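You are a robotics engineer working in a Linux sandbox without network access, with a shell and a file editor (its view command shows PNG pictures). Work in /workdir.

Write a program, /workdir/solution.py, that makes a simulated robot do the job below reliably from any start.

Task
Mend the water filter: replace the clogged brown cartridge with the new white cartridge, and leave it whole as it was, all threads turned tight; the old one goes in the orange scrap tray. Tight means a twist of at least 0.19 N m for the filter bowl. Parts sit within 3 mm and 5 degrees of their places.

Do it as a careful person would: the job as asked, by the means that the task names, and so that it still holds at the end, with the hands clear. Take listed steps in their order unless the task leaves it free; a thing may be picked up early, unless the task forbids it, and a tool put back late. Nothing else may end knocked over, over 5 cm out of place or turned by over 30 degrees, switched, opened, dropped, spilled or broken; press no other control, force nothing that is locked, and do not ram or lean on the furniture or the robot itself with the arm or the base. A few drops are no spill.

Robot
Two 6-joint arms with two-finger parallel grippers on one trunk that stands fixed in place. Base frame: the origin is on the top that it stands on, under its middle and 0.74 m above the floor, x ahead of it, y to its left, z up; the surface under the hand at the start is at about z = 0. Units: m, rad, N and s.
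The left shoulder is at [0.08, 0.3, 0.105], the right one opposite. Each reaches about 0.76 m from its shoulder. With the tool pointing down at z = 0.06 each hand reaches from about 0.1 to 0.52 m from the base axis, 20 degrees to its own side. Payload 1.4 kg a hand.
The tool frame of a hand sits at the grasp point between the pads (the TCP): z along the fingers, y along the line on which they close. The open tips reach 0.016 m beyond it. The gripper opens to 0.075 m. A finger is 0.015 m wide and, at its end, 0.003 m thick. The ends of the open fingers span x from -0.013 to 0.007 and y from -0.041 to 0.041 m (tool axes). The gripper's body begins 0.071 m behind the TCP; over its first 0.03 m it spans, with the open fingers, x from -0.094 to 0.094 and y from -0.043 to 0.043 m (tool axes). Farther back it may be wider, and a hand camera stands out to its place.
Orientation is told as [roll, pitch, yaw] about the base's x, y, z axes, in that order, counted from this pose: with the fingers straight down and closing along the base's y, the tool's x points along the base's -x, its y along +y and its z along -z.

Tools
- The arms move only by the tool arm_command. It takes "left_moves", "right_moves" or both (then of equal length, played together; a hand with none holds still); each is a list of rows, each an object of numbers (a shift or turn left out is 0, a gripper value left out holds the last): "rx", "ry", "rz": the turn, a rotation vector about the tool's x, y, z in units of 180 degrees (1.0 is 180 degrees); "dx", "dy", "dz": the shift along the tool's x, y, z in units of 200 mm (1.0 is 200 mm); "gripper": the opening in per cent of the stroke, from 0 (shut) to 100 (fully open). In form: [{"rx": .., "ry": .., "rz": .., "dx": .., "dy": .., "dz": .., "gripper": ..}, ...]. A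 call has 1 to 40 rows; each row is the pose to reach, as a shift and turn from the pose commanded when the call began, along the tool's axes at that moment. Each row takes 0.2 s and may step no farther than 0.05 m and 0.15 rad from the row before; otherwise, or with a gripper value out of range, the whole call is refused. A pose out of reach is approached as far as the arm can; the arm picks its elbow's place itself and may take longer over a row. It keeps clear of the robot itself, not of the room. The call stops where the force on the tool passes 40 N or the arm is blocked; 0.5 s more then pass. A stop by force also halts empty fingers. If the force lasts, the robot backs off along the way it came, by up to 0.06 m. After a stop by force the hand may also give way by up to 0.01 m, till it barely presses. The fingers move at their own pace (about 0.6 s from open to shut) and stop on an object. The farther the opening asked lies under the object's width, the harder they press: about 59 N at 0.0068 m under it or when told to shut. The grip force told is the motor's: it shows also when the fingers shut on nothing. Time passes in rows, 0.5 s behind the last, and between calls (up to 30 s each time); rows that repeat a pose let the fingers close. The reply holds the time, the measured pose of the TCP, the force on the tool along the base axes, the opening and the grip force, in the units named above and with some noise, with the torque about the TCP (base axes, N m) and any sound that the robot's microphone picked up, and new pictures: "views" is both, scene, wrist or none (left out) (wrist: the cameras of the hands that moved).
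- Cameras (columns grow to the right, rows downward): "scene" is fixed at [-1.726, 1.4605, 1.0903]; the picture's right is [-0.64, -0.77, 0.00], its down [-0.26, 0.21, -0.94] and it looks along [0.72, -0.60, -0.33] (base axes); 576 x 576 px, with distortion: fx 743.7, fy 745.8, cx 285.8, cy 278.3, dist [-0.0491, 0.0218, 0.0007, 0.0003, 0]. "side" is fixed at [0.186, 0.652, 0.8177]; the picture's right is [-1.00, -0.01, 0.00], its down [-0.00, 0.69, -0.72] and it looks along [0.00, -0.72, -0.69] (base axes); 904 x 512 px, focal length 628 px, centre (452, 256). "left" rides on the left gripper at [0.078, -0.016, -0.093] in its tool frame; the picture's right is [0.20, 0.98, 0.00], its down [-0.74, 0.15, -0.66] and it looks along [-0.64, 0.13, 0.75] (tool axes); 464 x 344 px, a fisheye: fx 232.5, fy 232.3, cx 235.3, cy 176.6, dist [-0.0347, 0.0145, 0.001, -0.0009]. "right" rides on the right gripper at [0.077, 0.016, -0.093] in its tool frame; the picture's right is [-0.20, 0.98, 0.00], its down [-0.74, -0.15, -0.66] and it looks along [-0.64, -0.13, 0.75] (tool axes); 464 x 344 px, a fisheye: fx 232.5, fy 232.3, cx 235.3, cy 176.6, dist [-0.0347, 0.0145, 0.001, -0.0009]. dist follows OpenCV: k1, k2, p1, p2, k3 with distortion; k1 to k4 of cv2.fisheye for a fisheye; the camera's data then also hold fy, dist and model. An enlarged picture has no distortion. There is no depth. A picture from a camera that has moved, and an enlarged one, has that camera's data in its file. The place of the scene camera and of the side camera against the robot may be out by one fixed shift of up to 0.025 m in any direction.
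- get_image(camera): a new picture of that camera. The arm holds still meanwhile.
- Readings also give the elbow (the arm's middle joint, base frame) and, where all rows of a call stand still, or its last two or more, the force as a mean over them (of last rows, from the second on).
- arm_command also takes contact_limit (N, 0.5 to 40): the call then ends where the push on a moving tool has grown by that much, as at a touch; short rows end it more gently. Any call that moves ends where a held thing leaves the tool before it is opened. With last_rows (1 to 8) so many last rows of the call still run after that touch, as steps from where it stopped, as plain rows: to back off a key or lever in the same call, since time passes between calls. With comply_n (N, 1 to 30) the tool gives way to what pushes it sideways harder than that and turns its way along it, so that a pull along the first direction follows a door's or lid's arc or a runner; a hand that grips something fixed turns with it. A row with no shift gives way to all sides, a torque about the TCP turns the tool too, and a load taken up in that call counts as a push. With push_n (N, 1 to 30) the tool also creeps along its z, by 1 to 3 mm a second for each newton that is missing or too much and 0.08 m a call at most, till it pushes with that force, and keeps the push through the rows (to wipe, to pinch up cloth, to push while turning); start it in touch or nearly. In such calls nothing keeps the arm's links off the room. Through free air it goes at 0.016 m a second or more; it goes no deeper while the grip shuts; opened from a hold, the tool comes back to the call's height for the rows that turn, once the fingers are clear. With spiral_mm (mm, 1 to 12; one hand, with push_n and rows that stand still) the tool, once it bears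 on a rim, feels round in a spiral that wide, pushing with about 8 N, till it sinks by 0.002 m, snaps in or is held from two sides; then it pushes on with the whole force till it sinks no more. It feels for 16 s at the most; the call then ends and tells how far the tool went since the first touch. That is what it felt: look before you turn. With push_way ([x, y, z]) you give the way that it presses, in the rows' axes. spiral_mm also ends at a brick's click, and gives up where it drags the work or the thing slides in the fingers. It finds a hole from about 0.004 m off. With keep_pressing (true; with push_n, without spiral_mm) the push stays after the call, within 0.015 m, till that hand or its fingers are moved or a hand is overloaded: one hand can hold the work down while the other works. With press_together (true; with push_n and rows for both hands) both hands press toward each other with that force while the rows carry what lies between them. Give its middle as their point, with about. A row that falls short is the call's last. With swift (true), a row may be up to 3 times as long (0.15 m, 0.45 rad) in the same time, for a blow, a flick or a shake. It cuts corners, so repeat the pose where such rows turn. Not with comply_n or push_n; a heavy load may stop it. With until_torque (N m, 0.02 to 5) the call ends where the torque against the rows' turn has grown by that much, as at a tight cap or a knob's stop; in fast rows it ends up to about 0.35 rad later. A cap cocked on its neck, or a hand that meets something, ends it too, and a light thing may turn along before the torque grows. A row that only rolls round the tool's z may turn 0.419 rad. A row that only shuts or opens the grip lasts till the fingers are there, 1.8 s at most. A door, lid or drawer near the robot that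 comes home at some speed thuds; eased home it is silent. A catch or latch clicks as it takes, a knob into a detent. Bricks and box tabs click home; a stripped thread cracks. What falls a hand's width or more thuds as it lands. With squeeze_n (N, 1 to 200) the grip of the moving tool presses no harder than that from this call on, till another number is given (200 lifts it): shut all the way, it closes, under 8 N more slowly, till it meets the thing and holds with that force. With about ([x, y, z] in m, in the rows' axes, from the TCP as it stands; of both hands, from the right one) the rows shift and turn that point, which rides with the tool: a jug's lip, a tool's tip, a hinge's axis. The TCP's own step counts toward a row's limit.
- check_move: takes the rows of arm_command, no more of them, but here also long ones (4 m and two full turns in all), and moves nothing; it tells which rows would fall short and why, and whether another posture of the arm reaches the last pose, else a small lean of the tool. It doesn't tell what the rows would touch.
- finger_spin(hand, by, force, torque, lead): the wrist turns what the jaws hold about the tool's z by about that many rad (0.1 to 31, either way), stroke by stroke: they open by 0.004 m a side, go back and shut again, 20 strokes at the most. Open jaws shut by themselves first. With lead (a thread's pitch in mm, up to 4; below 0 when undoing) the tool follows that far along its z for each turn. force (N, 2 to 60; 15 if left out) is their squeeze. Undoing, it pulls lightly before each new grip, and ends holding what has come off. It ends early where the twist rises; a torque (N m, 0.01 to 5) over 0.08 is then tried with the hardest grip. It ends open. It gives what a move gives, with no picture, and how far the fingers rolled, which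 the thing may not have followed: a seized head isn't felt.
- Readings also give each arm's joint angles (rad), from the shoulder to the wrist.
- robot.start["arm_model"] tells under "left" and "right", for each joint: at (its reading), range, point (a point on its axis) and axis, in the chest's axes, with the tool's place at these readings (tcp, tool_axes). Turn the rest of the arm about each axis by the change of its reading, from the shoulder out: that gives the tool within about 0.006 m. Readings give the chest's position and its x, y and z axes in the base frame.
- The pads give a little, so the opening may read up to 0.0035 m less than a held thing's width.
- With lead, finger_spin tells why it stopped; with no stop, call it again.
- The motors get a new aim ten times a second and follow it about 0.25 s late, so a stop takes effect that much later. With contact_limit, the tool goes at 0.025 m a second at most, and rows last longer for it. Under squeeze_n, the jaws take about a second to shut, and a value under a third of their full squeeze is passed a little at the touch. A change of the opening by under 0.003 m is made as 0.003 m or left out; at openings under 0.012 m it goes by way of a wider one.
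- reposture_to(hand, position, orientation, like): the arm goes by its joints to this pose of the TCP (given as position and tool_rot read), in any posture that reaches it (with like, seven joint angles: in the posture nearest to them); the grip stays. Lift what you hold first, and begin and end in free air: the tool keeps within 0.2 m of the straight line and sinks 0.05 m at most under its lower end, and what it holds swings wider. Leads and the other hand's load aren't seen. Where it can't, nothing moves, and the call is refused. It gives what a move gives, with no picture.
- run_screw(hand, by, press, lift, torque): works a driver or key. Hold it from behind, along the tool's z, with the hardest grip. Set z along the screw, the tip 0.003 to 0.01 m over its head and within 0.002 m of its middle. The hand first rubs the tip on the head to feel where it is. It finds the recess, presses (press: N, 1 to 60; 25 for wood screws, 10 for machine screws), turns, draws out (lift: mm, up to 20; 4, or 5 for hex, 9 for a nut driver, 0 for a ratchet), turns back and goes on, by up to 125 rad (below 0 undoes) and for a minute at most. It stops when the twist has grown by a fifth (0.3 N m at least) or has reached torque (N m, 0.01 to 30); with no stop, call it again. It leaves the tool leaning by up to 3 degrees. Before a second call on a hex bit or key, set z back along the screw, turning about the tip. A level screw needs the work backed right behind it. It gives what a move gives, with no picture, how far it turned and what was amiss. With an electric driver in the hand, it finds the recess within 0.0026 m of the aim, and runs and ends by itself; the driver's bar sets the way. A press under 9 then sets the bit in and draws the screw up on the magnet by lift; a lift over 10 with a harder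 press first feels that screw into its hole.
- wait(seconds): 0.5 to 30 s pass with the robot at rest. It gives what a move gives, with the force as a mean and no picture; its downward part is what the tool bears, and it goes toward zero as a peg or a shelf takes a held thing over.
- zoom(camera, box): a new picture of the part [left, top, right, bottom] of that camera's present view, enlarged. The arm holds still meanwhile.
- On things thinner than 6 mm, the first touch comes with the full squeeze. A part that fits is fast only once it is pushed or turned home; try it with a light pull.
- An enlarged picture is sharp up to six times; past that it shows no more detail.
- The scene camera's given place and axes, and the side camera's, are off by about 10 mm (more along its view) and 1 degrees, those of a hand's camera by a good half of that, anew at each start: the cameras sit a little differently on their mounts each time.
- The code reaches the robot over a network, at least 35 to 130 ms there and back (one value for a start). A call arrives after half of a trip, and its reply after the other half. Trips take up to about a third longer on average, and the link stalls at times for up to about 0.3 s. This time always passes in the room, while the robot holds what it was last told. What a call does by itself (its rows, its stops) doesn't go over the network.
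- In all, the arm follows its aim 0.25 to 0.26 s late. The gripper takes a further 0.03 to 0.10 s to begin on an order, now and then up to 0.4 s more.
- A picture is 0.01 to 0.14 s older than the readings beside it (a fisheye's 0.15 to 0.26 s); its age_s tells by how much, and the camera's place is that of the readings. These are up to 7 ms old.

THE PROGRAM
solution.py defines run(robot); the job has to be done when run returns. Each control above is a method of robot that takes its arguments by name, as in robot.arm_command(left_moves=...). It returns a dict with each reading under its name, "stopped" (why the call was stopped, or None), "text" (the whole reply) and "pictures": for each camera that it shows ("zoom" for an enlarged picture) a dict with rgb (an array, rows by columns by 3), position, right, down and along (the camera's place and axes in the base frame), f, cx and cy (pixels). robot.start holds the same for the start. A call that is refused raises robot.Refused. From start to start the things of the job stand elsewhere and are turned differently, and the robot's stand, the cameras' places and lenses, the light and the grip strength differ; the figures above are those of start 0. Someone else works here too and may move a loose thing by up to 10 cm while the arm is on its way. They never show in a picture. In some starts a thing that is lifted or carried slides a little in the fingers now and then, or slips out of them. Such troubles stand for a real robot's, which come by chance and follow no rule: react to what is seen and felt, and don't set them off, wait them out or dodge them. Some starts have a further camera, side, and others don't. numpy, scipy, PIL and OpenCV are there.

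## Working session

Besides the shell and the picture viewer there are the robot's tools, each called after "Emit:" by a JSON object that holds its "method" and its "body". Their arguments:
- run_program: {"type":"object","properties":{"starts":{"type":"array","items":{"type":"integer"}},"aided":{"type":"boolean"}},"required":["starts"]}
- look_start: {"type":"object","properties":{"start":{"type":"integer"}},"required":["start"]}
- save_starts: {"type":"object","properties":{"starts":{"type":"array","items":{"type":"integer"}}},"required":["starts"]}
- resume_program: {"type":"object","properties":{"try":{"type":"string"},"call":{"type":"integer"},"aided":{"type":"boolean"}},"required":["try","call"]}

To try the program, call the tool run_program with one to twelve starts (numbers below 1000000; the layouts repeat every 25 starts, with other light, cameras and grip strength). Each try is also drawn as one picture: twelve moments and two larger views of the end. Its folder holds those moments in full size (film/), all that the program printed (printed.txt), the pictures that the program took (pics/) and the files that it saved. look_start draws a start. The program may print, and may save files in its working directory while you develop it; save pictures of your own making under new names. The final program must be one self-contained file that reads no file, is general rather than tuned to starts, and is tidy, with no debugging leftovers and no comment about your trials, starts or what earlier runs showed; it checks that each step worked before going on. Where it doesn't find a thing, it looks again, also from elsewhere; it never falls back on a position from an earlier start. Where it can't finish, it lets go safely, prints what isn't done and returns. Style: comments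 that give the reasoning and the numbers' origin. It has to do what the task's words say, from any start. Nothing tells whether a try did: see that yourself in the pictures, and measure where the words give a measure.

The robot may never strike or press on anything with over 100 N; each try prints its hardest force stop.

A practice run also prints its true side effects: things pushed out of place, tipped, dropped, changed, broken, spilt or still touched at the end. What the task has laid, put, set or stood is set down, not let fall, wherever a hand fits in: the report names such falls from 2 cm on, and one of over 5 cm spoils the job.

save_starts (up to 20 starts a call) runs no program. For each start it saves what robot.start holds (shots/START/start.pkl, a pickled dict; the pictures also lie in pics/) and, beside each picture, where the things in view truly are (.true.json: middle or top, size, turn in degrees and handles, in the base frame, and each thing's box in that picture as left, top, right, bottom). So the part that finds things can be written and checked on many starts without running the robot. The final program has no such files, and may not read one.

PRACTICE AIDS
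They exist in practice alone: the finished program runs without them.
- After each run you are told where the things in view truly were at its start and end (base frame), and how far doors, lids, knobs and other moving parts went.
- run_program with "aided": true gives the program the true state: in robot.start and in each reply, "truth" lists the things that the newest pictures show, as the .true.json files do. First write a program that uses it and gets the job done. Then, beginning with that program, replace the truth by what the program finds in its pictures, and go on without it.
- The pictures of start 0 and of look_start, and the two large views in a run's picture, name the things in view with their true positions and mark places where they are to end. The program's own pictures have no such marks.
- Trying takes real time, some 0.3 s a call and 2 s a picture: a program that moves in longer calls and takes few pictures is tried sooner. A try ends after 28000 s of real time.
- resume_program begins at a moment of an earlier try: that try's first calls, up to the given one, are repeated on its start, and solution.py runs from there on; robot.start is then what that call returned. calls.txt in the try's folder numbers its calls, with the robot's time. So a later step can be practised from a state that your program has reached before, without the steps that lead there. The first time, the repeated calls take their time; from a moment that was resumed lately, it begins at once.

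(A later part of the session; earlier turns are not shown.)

```bash
cd /workdir; for s in 26 27 33 34 25 31; do echo == $s; grep -E "STEP|TROUBLE|END|< twist|CHECK|NOTE|< lower" runs/029_start$s/dev.txt | cut -c1-200; done
```

```text
== 26
  41   84.3  STEP ['bas+bro+low+res+upp+car+str+bow', 'whi'] [None, None]
 146  261.7  STEP ['bas+bro+low+res+upp+car+str+bow', 'whi'] [None, None]
 177  287.4  STEP ['bas+bro+low+res+upp+car+str', 'whi'] [None, 'bow']
 195  303.5   < lower 0.0340
 199  308.6  STEP ['bas+bro+low+res+upp+car+str', 'whi', 'bow'] [None, None]
 220  328.3  STEP ['bas+bro+low', 'whi', 'bow'] [None, 'res+upp+car+str']
 241  347.6   < lower 0.0385
 245  352.4  STEP ['bas+bro+low', 'whi', 'bow', 'res+upp+car+str'] [None, None]
 262  367.6  STEP ['bas', 'whi', 'bow', 'res+upp+car+str'] [None, 'bro+low']
 289  396.2   NOTE stopped in row 10 (right hand): the arm was blocked (upper arm on something outside); the commanded pose is now the measured one ['the right upper arm leant on something, up to 99 N
 289  396.2   ! TROUBLE the brown cartridge didn't come off the mesh
 290  397.0    NOTE None ['the right upper arm leant on something, up to 12 N', 'hardest press of base, trunk or arm so far: 98 N']
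 291  398.0    NOTE None ['heard: thud', 'hardest press of base, trunk or arm so far: 98 N']
 292  400.2    NOTE None ['the right upper arm leant on something, up to 10 N', 'hardest press of base, trunk or arm so far: 98 N']
 292  400.2  STEP ['bas', 'whi', 'bow', 'res+upp+car+str'] [None, 'bro+low']
 294  405.8   NOTE None ['the right upper arm leant on something, up to 13 N', 'hardest press of base, trunk or arm so far: 98 N']
 296  406.9   NOTE None ['the right upper arm leant on something, up to 10 N', 'hardest press of base, trunk or arm so far: 98 N']
 298  407.8   NOTE None ['hardest press of base, trunk or arm so far: 98 N']
 300  412.9   NOTE None ['hardest press of base, trunk or arm so far: 98 N']
 301  412.9   ! TROUBLE the brown cartridge can't be made out from the other hand
 302  414.1    NOTE None ['hardest press of base, trunk or arm so far: 98 N']
 303  414.9    NOTE None ['hardest press of base, trunk or arm so far: 98 N']
 304  415.8    NOTE None ['hardest press of base, trunk or arm so far: 98 N']
 304  415.8  STEP ['bas', 'whi', 'bow', 'res+upp+car+str'] [None, 'bro+low']
 306  421.2   NOTE None ['hardest press of base, trunk or arm so far: 98 N']
 308  422.3   NOTE None ['hardest press of base, trunk or arm so far: 98 N']
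 310  423.2   NOTE None ['hardest press of base, trunk or arm so far: 98 N']
 312  428.7   NOTE None ['hardest press of base, trunk or arm so far: 98 N']
 313  428.7   ! TROUBLE the brown cartridge can't be made out from the other hand
 314  429.9    NOTE None ['hardest press of base, trunk or arm so far: 98 N']
 315  430.7    NOTE None ['hardest press of base, trunk or arm so far: 98 N']
 316  431.6    NOTE None ['hardest press of base, trunk or arm so far: 98 N']
 318  437.2  NOTE None ['hardest press of base, trunk or arm so far: 98 N']
 320  451.3   NOTE stopped in row 36 (right hand): the arm was blocked (forearm on something outside); the commanded pose is now the measured one ['the right forearm leant on something, up to 35 N', '
 320  451.3   ! TROUBLE the right arm was stopped on its way: stopped in row 36 (right hand): the arm was blocked (forearm on something outside); the commanded pose is now the measured one
 322  456.3   NOTE stopped in row 6 (right hand): the force on the tool passed its limit at 40 N (the readings are from after the stop); the commanded pose is now the measured one ['the right forearm 
 322  456.3   ! TROUBLE the right arm was stopped on its way: stopped in row 6 (right hand): the force on the tool passed its limit at 40 N (the readings are from after the stop); the commanded pose i
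 324  458.3   NOTE stopped in row 3 (right hand): the force on the tool passed its limit at 51 N (the readings are from after the stop); the commanded pose is now the measured one ['hardest press of b
 324  458.3   ! TROUBLE the right arm was stopped on its way: stopped in row 3 (right hand): the force on the tool passed its limit at 51 N (the readings are from after the stop); the commanded pose i
 324  458.3  END real 653 cpu 35
== 27
  41   86.9  STEP ['bas+bro+low+res+upp+car+str+bow', 'whi'] [None, None]
 160  277.5  STEP ['bas+bro+low+res+upp+car+str+bow', 'whi'] [None, None]
 189  302.8  STEP ['bas+bro+low+res+upp+car+str', 'whi'] [None, 'bow']
 201  314.4   < lower 0.0161
 202  315.8   ! TROUBLE the place meant for the bowl isn't bare table
 202  315.8  STEP ['bas+bro+low+res+upp+car+str', 'whi'] [None, 'bow']
 205  356.9   NOTE stopped in row 8 (right hand): the force on the tool passed its limit at 56 N (the readings are from after the stop); the commanded pose is now the measured one ['stopped in row 8 (
 205  356.9   ! TROUBLE the right arm was stopped on its way: stopped in row 8 (right hand): the force on the tool passed its limit at 56 N (the readings are from after the stop); the commanded pose i
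 205  356.9  STEP ['bas+bro+low+res+upp+car+str', 'whi'] [None, 'bow']
 207  360.5   NOTE stopped in row 7 (right hand): the force on the tool passed its limit at 50 N (the readings are from after the stop); the commanded pose is now the measured one ['stopped in row 7 (
 207  360.5   ! TROUBLE the right arm was stopped on its way: stopped in row 7 (right hand): the force on the tool passed its limit at 50 N (the readings are from after the stop); the commanded pose i
 209  363.4   NOTE stopped in row 4 (right hand): the force on the tool passed its limit at 56 N (the readings are from after the stop); the commanded pose is now the measured one ['stopped in row 4 (
 209  363.4   ! TROUBLE the right arm was stopped on its way: stopped in row 4 (right hand): the force on the tool passed its limit at 56 N (the readings are from after the stop); the commanded pose i
 211  366.5   NOTE stopped in row 4 (right hand): the force on the tool passed its limit at 62 N (the readings are from after the stop); the commanded pose is now the measured one ['stopped in row 4 (
 211  366.5   ! TROUBLE the right arm was stopped on its way: stopped in row 4 (right hand): the force on the tool passed its limit at 62 N (the readings are from after the stop); the commanded pose i
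 213  369.1   NOTE stopped in row 3 (right hand): the force on the tool passed its limit at 66 N (the readings are from after the stop); the commanded pose is now the measured one ['stopped in row 3 (
 213  369.1   ! TROUBLE the right arm was stopped on its way: stopped in row 3 (right hand): the force on the tool passed its limit at 66 N (the readings are from after the stop); the commanded pose i
 213  369.1  END real 496 cpu 85
== 33
  41   83.4  STEP ['bas+bro+low+res+upp+car+str+bow', 'whi'] [None, None]
 152  270.9  STEP ['bas+bro+low+res+upp+car+str+bow', 'whi'] [None, None]
 185  296.8  STEP ['bas+bro+low+res+upp+car+str', 'whi'] [None, 'bow']
 206  316.1   < lower 0.0384
 210  321.2  STEP ['bas+bro+low+res+upp+car+str', 'whi', 'bow'] [None, None]
 237  345.8  STEP ['bas+bro+low', 'whi', 'bow'] [None, 'res+upp+car+str']
 259  367.1   < lower 0.0384
 263  371.8  STEP ['bas+bro+low', 'whi', 'bow', 'res+upp+car+str'] [None, None]
 282  392.6  STEP ['bas', 'whi', 'bow', 'res+upp+car+str'] ['bro+low', None]
 314  425.6   NOTE stopped in row 2 (right hand): the held thing left the tool; the commanded pose is now the measured one ['heard: thud', 'stopped in row 2 (right hand): the held thing left the tool;
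 316  425.6   ! TROUBLE the brown cartridge can't be made out in the hand
 316  425.6  STEP ['bas', 'whi', 'bow', 'res+upp+car+str', 'bro'] ['low', None]
 356  464.8  STEP ['bas', 'whi+low', 'bow', 'res+upp+car+str', 'bro'] [None, None]
 427  575.9   ! TROUBLE the brown cartridge wasn't in sight
 427  575.9  STEP ['bas', 'whi+low', 'bow', 'res+upp+car+str', 'bro'] [None, None]
 427  575.9  STEP ['bas', 'whi+low', 'bow', 'res+upp+car+str', 'bro'] [None, None]
 427  575.9  STEP ['bas', 'whi+low', 'bow', 'res+upp+car+str', 'bro'] [None, None]
 427  575.9  END real 791 cpu 32
== 34
  41   85.3  STEP ['bas+bro+low+res+upp+car+str+bow', 'whi'] [None, None]
 262  359.0  STEP ['bas+bro+low+res+upp+car+str+bow', 'whi'] [None, None]
 297  386.4  STEP ['bas+bro+low+res+upp+car+str', 'whi'] [None, 'bow']
 309  401.7   < lower 0.0164
 310  403.1   ! TROUBLE the place meant for the bowl isn't bare table
 310  403.1  STEP ['bas+bro+low+res+upp+car+str', 'whi'] [None, 'bow']
 322  417.0   < lower 0.0154
 323  418.6   ! TROUBLE the place meant for the bowl isn't bare table
 323  418.6  STEP ['bas+bro+low+res+upp+car+str', 'whi'] [None, 'bow']
 338  433.8   < lower 0.0242
 342  437.9  STEP ['bas+bro+low+res+upp+car+str', 'whi', 'bow'] [None, None]
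 373  468.6  STEP ['bas+bro+low', 'whi', 'bow'] [None, 'res+upp+car+str']
 375  478.4   NOTE stopped in row 34 (right hand): the force on the tool passed its limit at 40 N (the readings are from after the stop); the commanded pose is now the measured one ['stopped in row 34
 375  478.4   ! TROUBLE the right arm was stopped on its way: stopped in row 34 (right hand): the force on the tool passed its limit at 40 N (the readings are from after the stop); the commanded pose 
 375  478.4  STEP ['bas+bro+low', 'whi', 'bow'] [None, 'res+upp+car+str']
 390  494.5   < lower 0.0233
 394  499.1  STEP ['bas+bro+low', 'whi', 'bow', 'res+upp+car+str'] [None, None]
 413  520.1  STEP ['bas', 'whi', 'bow', 'res+upp+car+str'] ['bro+low', None]
 439  548.8  STEP ['bas', 'whi', 'bow', 'res+upp+car+str'] ['low', 'bro']
 454  567.1   < lower 0.0131
 457  571.1  STEP ['bas', 'whi', 'bow', 'res+upp+car+str'] ['low', None]
 487  603.6  STEP ['bas', 'whi+low', 'bow', 'res+upp+car+str'] [None, None]
 504  617.8  STEP ['bas', 'bow', 'res+upp+car+str'] ['whi+low', None]
 535  644.0  STEP ['bas+whi+low', 'bow', 'res+upp+car+str'] [None, None]
 558  667.4  STEP ['bas+whi+low', 'bow'] [None, 'res+upp+car+str']
 577  690.0  STEP ['bas+whi+low+res+upp+car+str', 'bow'] [None, None]
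 600  714.3  STEP ['bas+whi+low+res+upp+car+str'] [None, 'bow']
 645  754.4  STEP ['bas+whi+low+res+upp+car+str+bow'] [None, None]
 645  754.4   ! TROUBLE neither hand can turn the knob
 645  754.4  STEP ['bas+whi+low+res+upp+car+str+bow'] [None, None]
 645  754.4   ! TROUBLE neither hand can turn the knob
 645  754.4  STEP ['bas+whi+low+res+upp+car+str+bow'] [None, None]
 645  754.4   ! TROUBLE neither hand can turn the knob
 647  762.4  END real 1145 cpu 54
== 25
  41   86.7  STEP ['bas+bro+low+res+upp+car+str+bow', 'whi'] [None, None]
 236  362.0  STEP ['bas+bro+low+res+upp+car+str+bow', 'whi'] [None, None]
 271  391.6  STEP ['bas+bro+low+res+upp+car+str', 'whi'] ['bow', None]
 288  407.9   < lower 0.0282
 292  412.8  STEP ['bas+bro+low+res+upp+car+str', 'whi', 'bow'] [None, None]
 311  433.9  STEP ['bas+bro+low', 'whi', 'bow'] ['res+upp+car+str', None]
 329  453.3   < lower 0.0311
 333  458.6  STEP ['bas+bro+low', 'whi', 'bow', 'res+upp+car+str'] [None, None]
 339  468.4   ! TROUBLE the white cartridge stands 0.066 m from where it was seen
 339  468.4  STEP ['bas+bro+low', 'whi', 'bow', 'res+upp+car+str'] [None, None]
 356  486.4  STEP ['bas+bro+low', 'bow', 'res+upp+car+str'] [None, 'whi']
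 373  510.8   < lower 0.0257
 377  514.9  STEP ['bas+bro+low', 'bow', 'res+upp+car+str', 'whi'] [None, None]
 396  534.3  STEP ['bas', 'bow', 'res+upp+car+str', 'whi'] [None, 'bro+low']
 415  553.4   < lower 0.0331
 419  557.0  STEP ['bas', 'bow', 'res+upp+car+str', 'whi', 'bro+low'] [None, None]
 440  585.7  STEP ['bas', 'bow', 'res+upp+car+str', 'whi'] ['bro+low', None]
 472  618.8  STEP ['bas', 'bow', 'res+upp+car+str', 'whi'] ['low', 'bro']
 477  632.7   ! TROUBLE the scrap tray stands 0.028 m from where it was seen
 477  632.7  STEP ['bas', 'bow', 'res+upp+car+str', 'whi'] ['low', 'bro']
 487  640.2   < lower 0.0065
 490  644.3  STEP ['bas', 'bow', 'res+upp+car+str', 'whi'] ['low', None]
 513  671.7  STEP ['bas', 'bow', 'res+upp+car+str', 'whi+low'] [None, None]
 533  696.6    ! TROUBLE the right hand stays 0.0031 m off its place at the white cartridge
 533  696.6   ! TROUBLE the right hand stays 0.0031 m off its place at the white cartridge
 536  700.2  STEP ['bas', 'bow', 'res+upp+car+str', 'whi+low'] [None, None]
 555  716.2  STEP ['bas', 'bow', 'res+upp+car+str'] [None, 'whi+low']
 570  731.8  STEP ['bas+whi+low', 'bow', 'res+upp+car+str'] [None, None]
 587  754.1  STEP ['bas+whi+low', 'bow'] ['res+upp+car+str', None]
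 606  775.4  STEP ['bas+whi+low+res+upp+car+str', 'bow'] [None, None]
 627  795.0  STEP ['bas+whi+low+res+upp+car+str'] ['bow', None]
 662  822.6    ! TROUBLE the left hand stays 0.0036 m off its place at the filter
 662  822.6   ! TROUBLE the left hand stays 0.0036 m off its place at the filter
 663  826.1  STEP ['bas+whi+low+res+upp+car+str'] ['bow', None]
 682  839.8    ! TROUBLE the left hand stays 0.0084 m off its place at the filter
 682  839.8   ! TROUBLE the left hand stays 0.0084 m off its place at the filter
 683  841.6  STEP ['bas+whi+low+res+upp+car+str'] ['bow', None]
 710  865.5  STEP ['bas+whi+low+res+upp+car+str+bow'] [None, None]
 895 1146.3   NOTE stopped in row 13 (left hand): the torque grew by the amount asked; the commanded pose is now the measured one ['stopped in row 13 (left hand): the torque grew by the amount asked; 
 902 1154.8   NOTE stopped in row 4 (left hand): the torque grew by the amount asked; the commanded pose is now the measured one ['stopped in row 4 (left hand): the torque grew by the amount asked; th
 907 1160.9   < twist 0.6612
 912 1172.4  END real 1564 cpu 56
== 31
  41   85.4  STEP ['bas+bro+low+res+upp+car+str+bow', 'whi'] [None, None]
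 144  267.4  STEP ['bas+bro+low+res+upp+car+str+bow', 'whi'] [None, None]
 175  294.2  STEP ['bas+bro+low+res+upp+car+str', 'whi'] ['bow', None]
 194  311.8   < lower 0.0345
 198  316.9  STEP ['bas+bro+low+res+upp+car+str', 'whi', 'bow'] [None, None]
 217  336.2  STEP ['bas+bro+low', 'whi', 'bow'] ['res+upp+car+str', None]
 235  355.7   < lower 0.0325
 239  361.8  STEP ['bas+bro+low', 'whi', 'bow', 'res+upp+car+str'] [None, None]
 258  382.9  STEP ['bas', 'whi', 'bow', 'res+upp+car+str'] ['bro+low', None]
 286  411.5  STEP ['bas', 'whi', 'bow', 'res+upp+car+str'] ['low', 'bro']
 300  429.7   < lower 0.0096
 303  433.7  STEP ['bas', 'whi', 'bow', 'res+upp+car+str'] ['low', None]
 343  476.3  STEP ['bas', 'whi+low', 'bow', 'res+upp+car+str'] [None, None]
 368  507.9  STEP ['bas', 'bow', 'res+upp+car+str'] [None, 'whi+low']
 389  527.0  STEP ['bas+whi+low', 'bow', 'res+upp+car+str'] [None, None]
 406  548.8  STEP ['bas+whi+low', 'bow'] ['res+upp+car+str', None]
 421  569.3  STEP ['bas+whi+low+res+upp+car+str', 'bow'] [None, None]
 446  590.6  STEP ['bas+whi+low+res+upp+car+str'] ['bow', None]
 475  618.7  STEP ['bas+whi+low+res+upp+car+str+bow'] [None, None]
 576  808.0   NOTE stopped in row 10 (left hand): the torque grew by the amount asked; the commanded pose is now the measured one ['stopped in row 10 (left hand): the torque grew by the amount asked; 
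 583  815.6   NOTE stopped in row 4 (left hand): the torque grew by the amount asked; the commanded pose is now the measured one ['stopped in row 4 (left hand): the torque grew by the amount asked; th
 585  818.1   < twist 0.5728
 590  827.8  END real 1070 cpu 43
```

View /workdir/runs/029_start26/film.png

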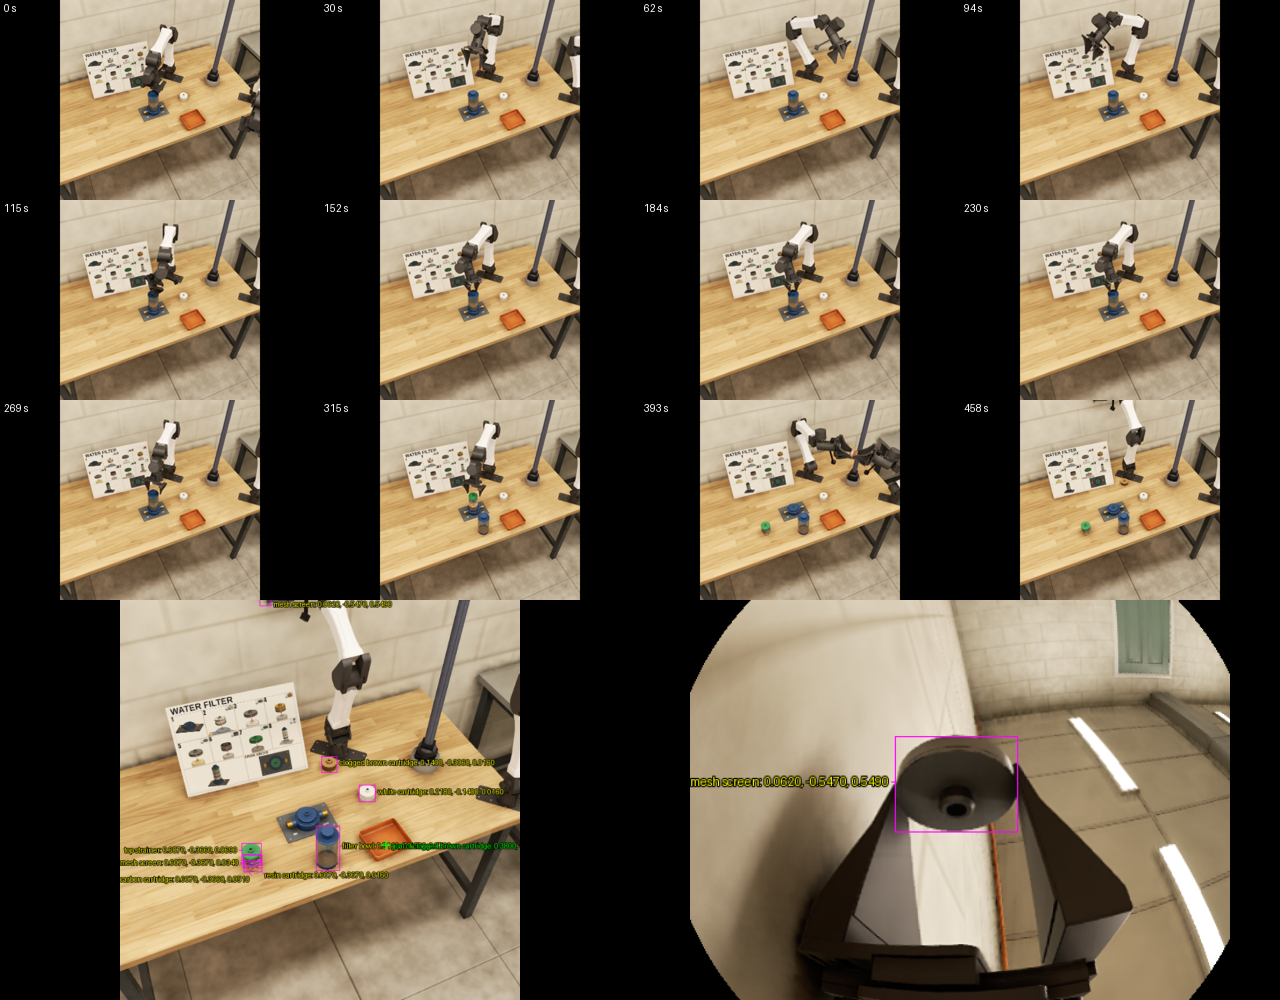

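```bash
cd /workdir && cat dev/l.sh; sh dev/l.sh 029_start26 262 292 260 | grep -v "fit\|LOOK"; sh dev/l.sh 029_start27 189 213 220 | grep -v "fit\|LOOK"
```

```text
#!/bin/sh
# l.sh run from to
awk -v a=$2 -v b=$3 '$1>=a && $1<=b' /workdir/runs/$1*/dev.txt | grep -v 'NOTE None \["[a-z]* joints allow[^"]*"\]$' | sed 's/  */ /g' | cut -c1-${4:-200}
 262 367.6 . r n3 p [399.2 -280.5 123.5] aim-p [-2.5 -0.3 -0.5] [-0.1 0.7 0.0] F [-5.2 -0.2 -2.4] T [-40.0 -60.0 20.0] gap 54.1 Y-97/73
 262 367.6 > recover
 262 367.6 STEP ['bas', 'whi', 'bow', 'res+upp+car+str'] [None, 'bro+low']
 262 367.6 > pull_apart right
 264 373.2 . r n23 p [161.8 -26.0 346.7] aim-p [-1.9 0.1 2.3] [0.6 -0.2 0.5] F [2.1 1.2 2.1] T [-100.0 30.0 -40.0] gap 54.1 Y-97/73
 266 374.1 . l n1 g100 200 p [321.8 449.9 331.4] aim-p [-2.0 0.1 -1.4] [-0.0 0.0 0.1] F [-0.6 0. -0.7] T [-10.0 -40.0 -30.0] gap 75.0 Y-97/73
 268 379.4 . l n23 p [167.3 88.1 336.2] aim-p [-3.7 -0.3 -1.7] [0.2 0.2 -0.7] F [-0.2 -0.5 1.6] T [-20.0 10.0 60.0] gap 75.0 Y-97/73
 269 379.4 > close_in left brown cartridge 0.0750
 270 381.0 . l n3 p [160.6 72.8 322.6] aim-p [2.6 -0.8 2.1] [-0.7 -1.0 0.6] F [ 0.1 -0.3 1.5] T [30.0 70.0 -30.0] gap 75.0 Y-97/73
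 272 382.2 . l n2 p [167.2 70.9 325.4] aim-p [1.8 -0.2 2.8] [-0.5 0.2 0.3] F [-1.1 0.9 -2.5] T [60.0 20.0 -20.0] gap 75.0 Y-97/73
 274 383.7 . l n4 p [165.7 45.6 331.8] aim-p [3.0 0.1 -0.0] [0.0 0.3 0.4] F [ 0.5 2.8 -2.9] T [-40.0 -20.0 -50.0] gap 75.0 Y-97/73
 276 385.2 . l n4 p [164.1 19.6 337.7] aim-p [1.7 -1.1 -0.7] [0.3 0.2 0.4] F [ 0.2 1.6 -1.6] T [-30.0 0.0 -50.0] gap 75.0 Y-97/73
 278 386.5 . l n3 p [162.8 28.3 337.1] aim-p [-2.3 -1.4 -3.9] [1.0 1.3 -0.9] F [-0.7 -0.6 0.9] T [-70.0 -80.0 40.0] gap 75.0 Y-97/73
 280 387.6 . l n2 p [161.0 28.7 332.2] aim-p [-1.7 -0.9 -2.4] [0.5 0.7 -0.5] F [ 0.6 -1.2 2.6] T [-60.0 -90.0 90.0] gap 75.0 Y-97/73
 282 389.2 . l n4 p [160.6 6.9 331.4] aim-p [1.8 0.3 5.3] [-1.1 -1.2 0.7] F [ 0. 2.8 -2.7] T [20.0 40.0 -100.0] gap 75.0 Y-97/73
 284 390.5 . l n3 p [162.9 9.1 341.2] aim-p [0.3 0.2 4.0] [-0.7 -1.1 0.2] F [-0.5 0.1 -2.1] T [90.0 80.0 0.0] gap 75.0 Y-97/73
 286 392.1 . l n1 g0 200 p [161.5 8.8 342.2] aim-p [1.7 0.5 3.0] [-0.5 -0.8 0.4] F [-0.3 0.5 0. ] T [30.0 30.0 0.0] gap 50.8 Y-97/73
 287 393.4 . r n1 g0 200 p [162.6 -26.5 346.6] aim-p [-2.7 0.6 2.4] [0.5 -0.1 0.7] F [ 0.6 1.9 -1.1] T [-90.0 20.0 -90.0] gap 54.0 Y-97/73
 289 396.2 NOTE stopped in row 10 (right hand): the arm was blocked (upper arm on something outside); the commanded pose is now the measured one ['the right upper arm leant on something, up to 99 N', 'hardest press of base, trunk or arm so far: 98 N', 'stopped
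 289 396.2 . r n15 p [160.2 -34.2 342.1] aim-p [0.0 0.0 0.0] [0.0 0.0 0.0] F [ 2.3 0.6 -1.5] T [10.0 40.0 40.0] gap 54.0 Y-97/73
 289 396.2 . l n15 p [164.2 23.9 345.4] aim-p [0.0 0.0 0.0] [0.0 0.0 0.0] F [ 1.2 -0.2 1.2] T [0.0 -20.0 -30.0] gap 50.8 Y-97/73
 289 396.2 ! TROUBLE the brown cartridge didn't come off the mesh
 289 396.2 > recover
 289 396.2 > withdraw left
 290 397.0 NOTE None ['the right upper arm leant on something, up to 12 N', 'hardest press of base, trunk or arm so far: 98 N']
 290 397.0 . l n1 p [164.3 24.0 345.3] aim-p [-0.1 -0.1 0.1] [0.0 0.0 0.0] F [ 0.4 -0.2 2.3] T [20.0 10.0 -40.0] gap 50.8 Y-97/73
 291 398.0 NOTE None ['heard: thud', 'hardest press of base, trunk or arm so far: 98 N']
 291 398.0 . l n1 g100 200 p [164.2 24.2 344.9] aim-p [0.0 -0.3 0.5] [0.0 -0.0 -0.1] F [1.5 0.7 1. ] T [50.0 30.0 -50.0] gap 74.7 Y-97/73
 292 400.2 NOTE None ['the right upper arm leant on something, up to 10 N', 'hardest press of base, trunk or arm so far: 98 N']
 292 400.2 . l n8 p [165.1 81.7 326.2] aim-p [-3.2 0.5 -0.9] [0.3 0.1 -1.2] F [ 0.7 -2.6 1.7] T [20.0 -20.0 50.0] gap 74.7 Y-97/73
 292 400.2 STEP ['bas', 'whi', 'bow', 'res+upp+car+str'] [None, 'bro+low']
 292 400.2 > pull_apart right
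 189 302.8 . r n4 p [394.1 -282.3 269.0] aim-p [-1.7 -0.6 -1.1] [0.1 0.2 0.6] F [-3.2 1.1 -5.7] T [0.0 -70.0 -30.0] gap 67.0 Y-87/254
 189 302.8 > recover
 189 302.8 STEP ['bas+bro+low+res+upp+car+str', 'whi'] [None, 'bow']
 189 302.8 > set_aside right
 191 306.4 . r n14 p [510.8 -121.6 129.1] aim-p [3.1 1.6 -0.4] [0.6 -0.9 -0.7] F [-6.3 -2.2 -4.3] T [0.0 50.0 50.0] gap 67.0 Y-67/114
 193 307.6 . r n2 p [515.2 -118.8 116.3] aim-p [0.4 -0.1 3.8] [0.2 -0.7 -0.6] F [ 5.8 2.3 -0.5] T [-10.0 60.0 50.0] gap 67.0 Y-68/100
 193 307.6 > lower right 0.0550
 194 308.4 . r n1 p [515.7 -119.1 113.8] aim-p [-0.1 0.2 3.8] [0.2 -0.6 -0.6] F [6. 1.6 0. ] T [0.0 60.0 50.0] gap 67.0 Y-68/97
 195 309.1 . r n1 p [515.8 -119.1 111.7] aim-p [-0.2 0.2 3.4] [0.2 -0.6 -0.6] F [5.8 2. 0.6] T [10.0 50.0 50.0] gap 67.0 Y-68/95
 196 309.9 . r n1 p [515.3 -119.2 109.5] aim-p [0.3 0.3 3.1] [0.2 -0.6 -0.6] F [5.8 2.2 0.5] T [-50.0 60.0 50.0] gap 67.0 Y-68/93
 197 310.8 . r n1 p [515.7 -119.1 107.6] aim-p [-0.1 0.2 2.5] [0.1 -0.5 -0.5] F [6. 1.4 0.5] T [0.0 70.0 70.0] gap 67.0 Y-68/91
 198 311.6 . r n1 p [515.5 -119.2 104.9] aim-p [0.1 0.3 2.7] [0.2 -0.6 -0.5] F [6. 2.1 0.4] T [-10.0 40.0 30.0] gap 67.0 Y-68/88
 199 312.4 . r n1 p [515.3 -119.4 101.7] aim-p [0.3 0.5 3.4] [0.2 -0.6 -0.5] F [ 5. 1.5 -0.4] T [-10.0 60.0 80.0] gap 67.0 Y-68/85
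 200 313.6 . r n1 p [516.5 -119.0 100.9] aim-p [-0.9 0.1 1.7] [0.1 -0.4 -0.5] F [ 1.9 1.1 -1.2] T [50.0 40.0 80.0] gap 67.0 Y-68/85
 201 314.4 . r n1 p [516.3 -118.9 100.2] aim-p [-0.7 -0.0 -0.1] [0.1 -0.4 -0.5] F [ 1.8 -0.3 0.3] T [-10.0 70.0 10.0] gap 67.0 Y-68/85
 201 314.4 < lower 0.0161
 202 315.8 . r n4 p [512.2 -120.0 124.6] aim-p [0.0 -0.8 6.2] [-0.1 -0.1 0.2] F [ 0.2 -0.5 -3. ] T [30.0 -40.0 -20.0] gap 67.0 Y-68/108
 202 315.8 ! TROUBLE the place meant for the bowl isn't bare table
 202 315.8 > recover
 202 315.8 STEP ['bas+bro+low+res+upp+car+str', 'whi'] [None, 'bow']
 202 315.8 > set_aside right
 205 356.9 NOTE stopped in row 8 (right hand): the force on the tool passed its limit at 56 N (the readings are from after the stop); the commanded pose is now the measured one ['stopped in row 8 (right hand): the force 
 205 356.9 . r n65 p [59.2 -590.7 337.8] aim-p [0.0 0.0 0.0] [0.0 0.0 0.0] F [1.7 3.9 2.4] T [-120.0 350.0 -360.0] gap 66.1 Y71/325
 205 356.9 ! TROUBLE the right arm was stopped on its way: stopped in row 8 (right hand): the force on the tool passed its limit at 56 N (the readings are from after the stop); the commanded pose is now the measured one
 205 356.9 > recover
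 205 356.9 STEP ['bas+bro+low+res+upp+car+str', 'whi'] [None, 'bow']
 205 356.9 > set_aside right
 207 360.5 NOTE stopped in row 7 (right hand): the force on the tool passed its limit at 50 N (the readings are from after the stop); the commanded pose is now the measured one ['stopped in row 7 (right hand): the force 
 207 360.5 . r n25 p [37.9 -584.1 361.6] aim-p [0.0 0.0 0.0] [0.0 0.0 0.0] F [ 4.3 2.8 -1. ] T [-130.0 390.0 -240.0] gap 65.3 Y115/348
 207 360.5 ! TROUBLE the right arm was stopped on its way: stopped in row 7 (right hand): the force on the tool passed its limit at 50 N (the readings are from after the stop); the commanded pose is now the measured one
 207 360.5 > recover
 207 360.5 > recover
 207 360.5 > set_aside right
 209 363.4 NOTE stopped in row 4 (right hand): the force on the tool passed its limit at 56 N (the readings are from after the stop); the commanded pose is now the measured one ['stopped in row 4 (right hand): the force 
 209 363.4 . r n23 p [35.1 -578.6 357.6] aim-p [0.0 0.0 0.0] [0.0 0.0 0.0] F [1.2 2.9 2.5] T [-290.0 400.0 -240.0] gap 65.0 Y119/344
 209 363.4 ! TROUBLE the right arm was stopped on its way: stopped in row 4 (right hand): the force on the tool passed its limit at 56 N (the readings are from after the stop); the commanded pose is now the measured one
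 209 363.4 > recover
 209 363.4 > recover
 209 363.4 > set_aside right
 211 366.5 NOTE stopped in row 4 (right hand): the force on the tool passed its limit at 62 N (the readings are from after the stop); the commanded pose is now the measured one ['stopped in row 4 (right hand): the force 
 211 366.5 . r n23 p [32.0 -573.5 352.7] aim-p [0.0 0.0 0.0] [0.0 0.0 0.0] F [0.3 1.3 0.8] T [-130.0 230.0 -20.0] gap 65.0 Y122/339
 211 366.5 ! TROUBLE the right arm was stopped on its way: stopped in row 4 (right hand): the force on the tool passed its limit at 62 N (the readings are from after the stop); the commanded pose is now the measured one
 211 366.5 > recover
 211 366.5 > recover
 211 366.5 > set_aside right
 213 369.1 NOTE stopped in row 3 (right hand): the force on the tool passed its limit at 66 N (the readings are from after the stop); the commanded pose is now the measured one ['stopped in row 3 (right hand): the force 
 213 369.1 . r n21 p [30.9 -571.4 350.9] aim-p [0.0 0.0 0.0] [0.0 0.0 0.0] F [1.4 5.7 1.3] T [-540.0 310.0 -160.0] gap 65.0 Y124/337
 213 369.1 ! TROUBLE the right arm was stopped on its way: stopped in row 3 (right hand): the force on the tool passed its limit at 66 N (the readings are from after the stop); the commanded pose is now the measured one
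 213 369.1 END real 496 cpu 85
```

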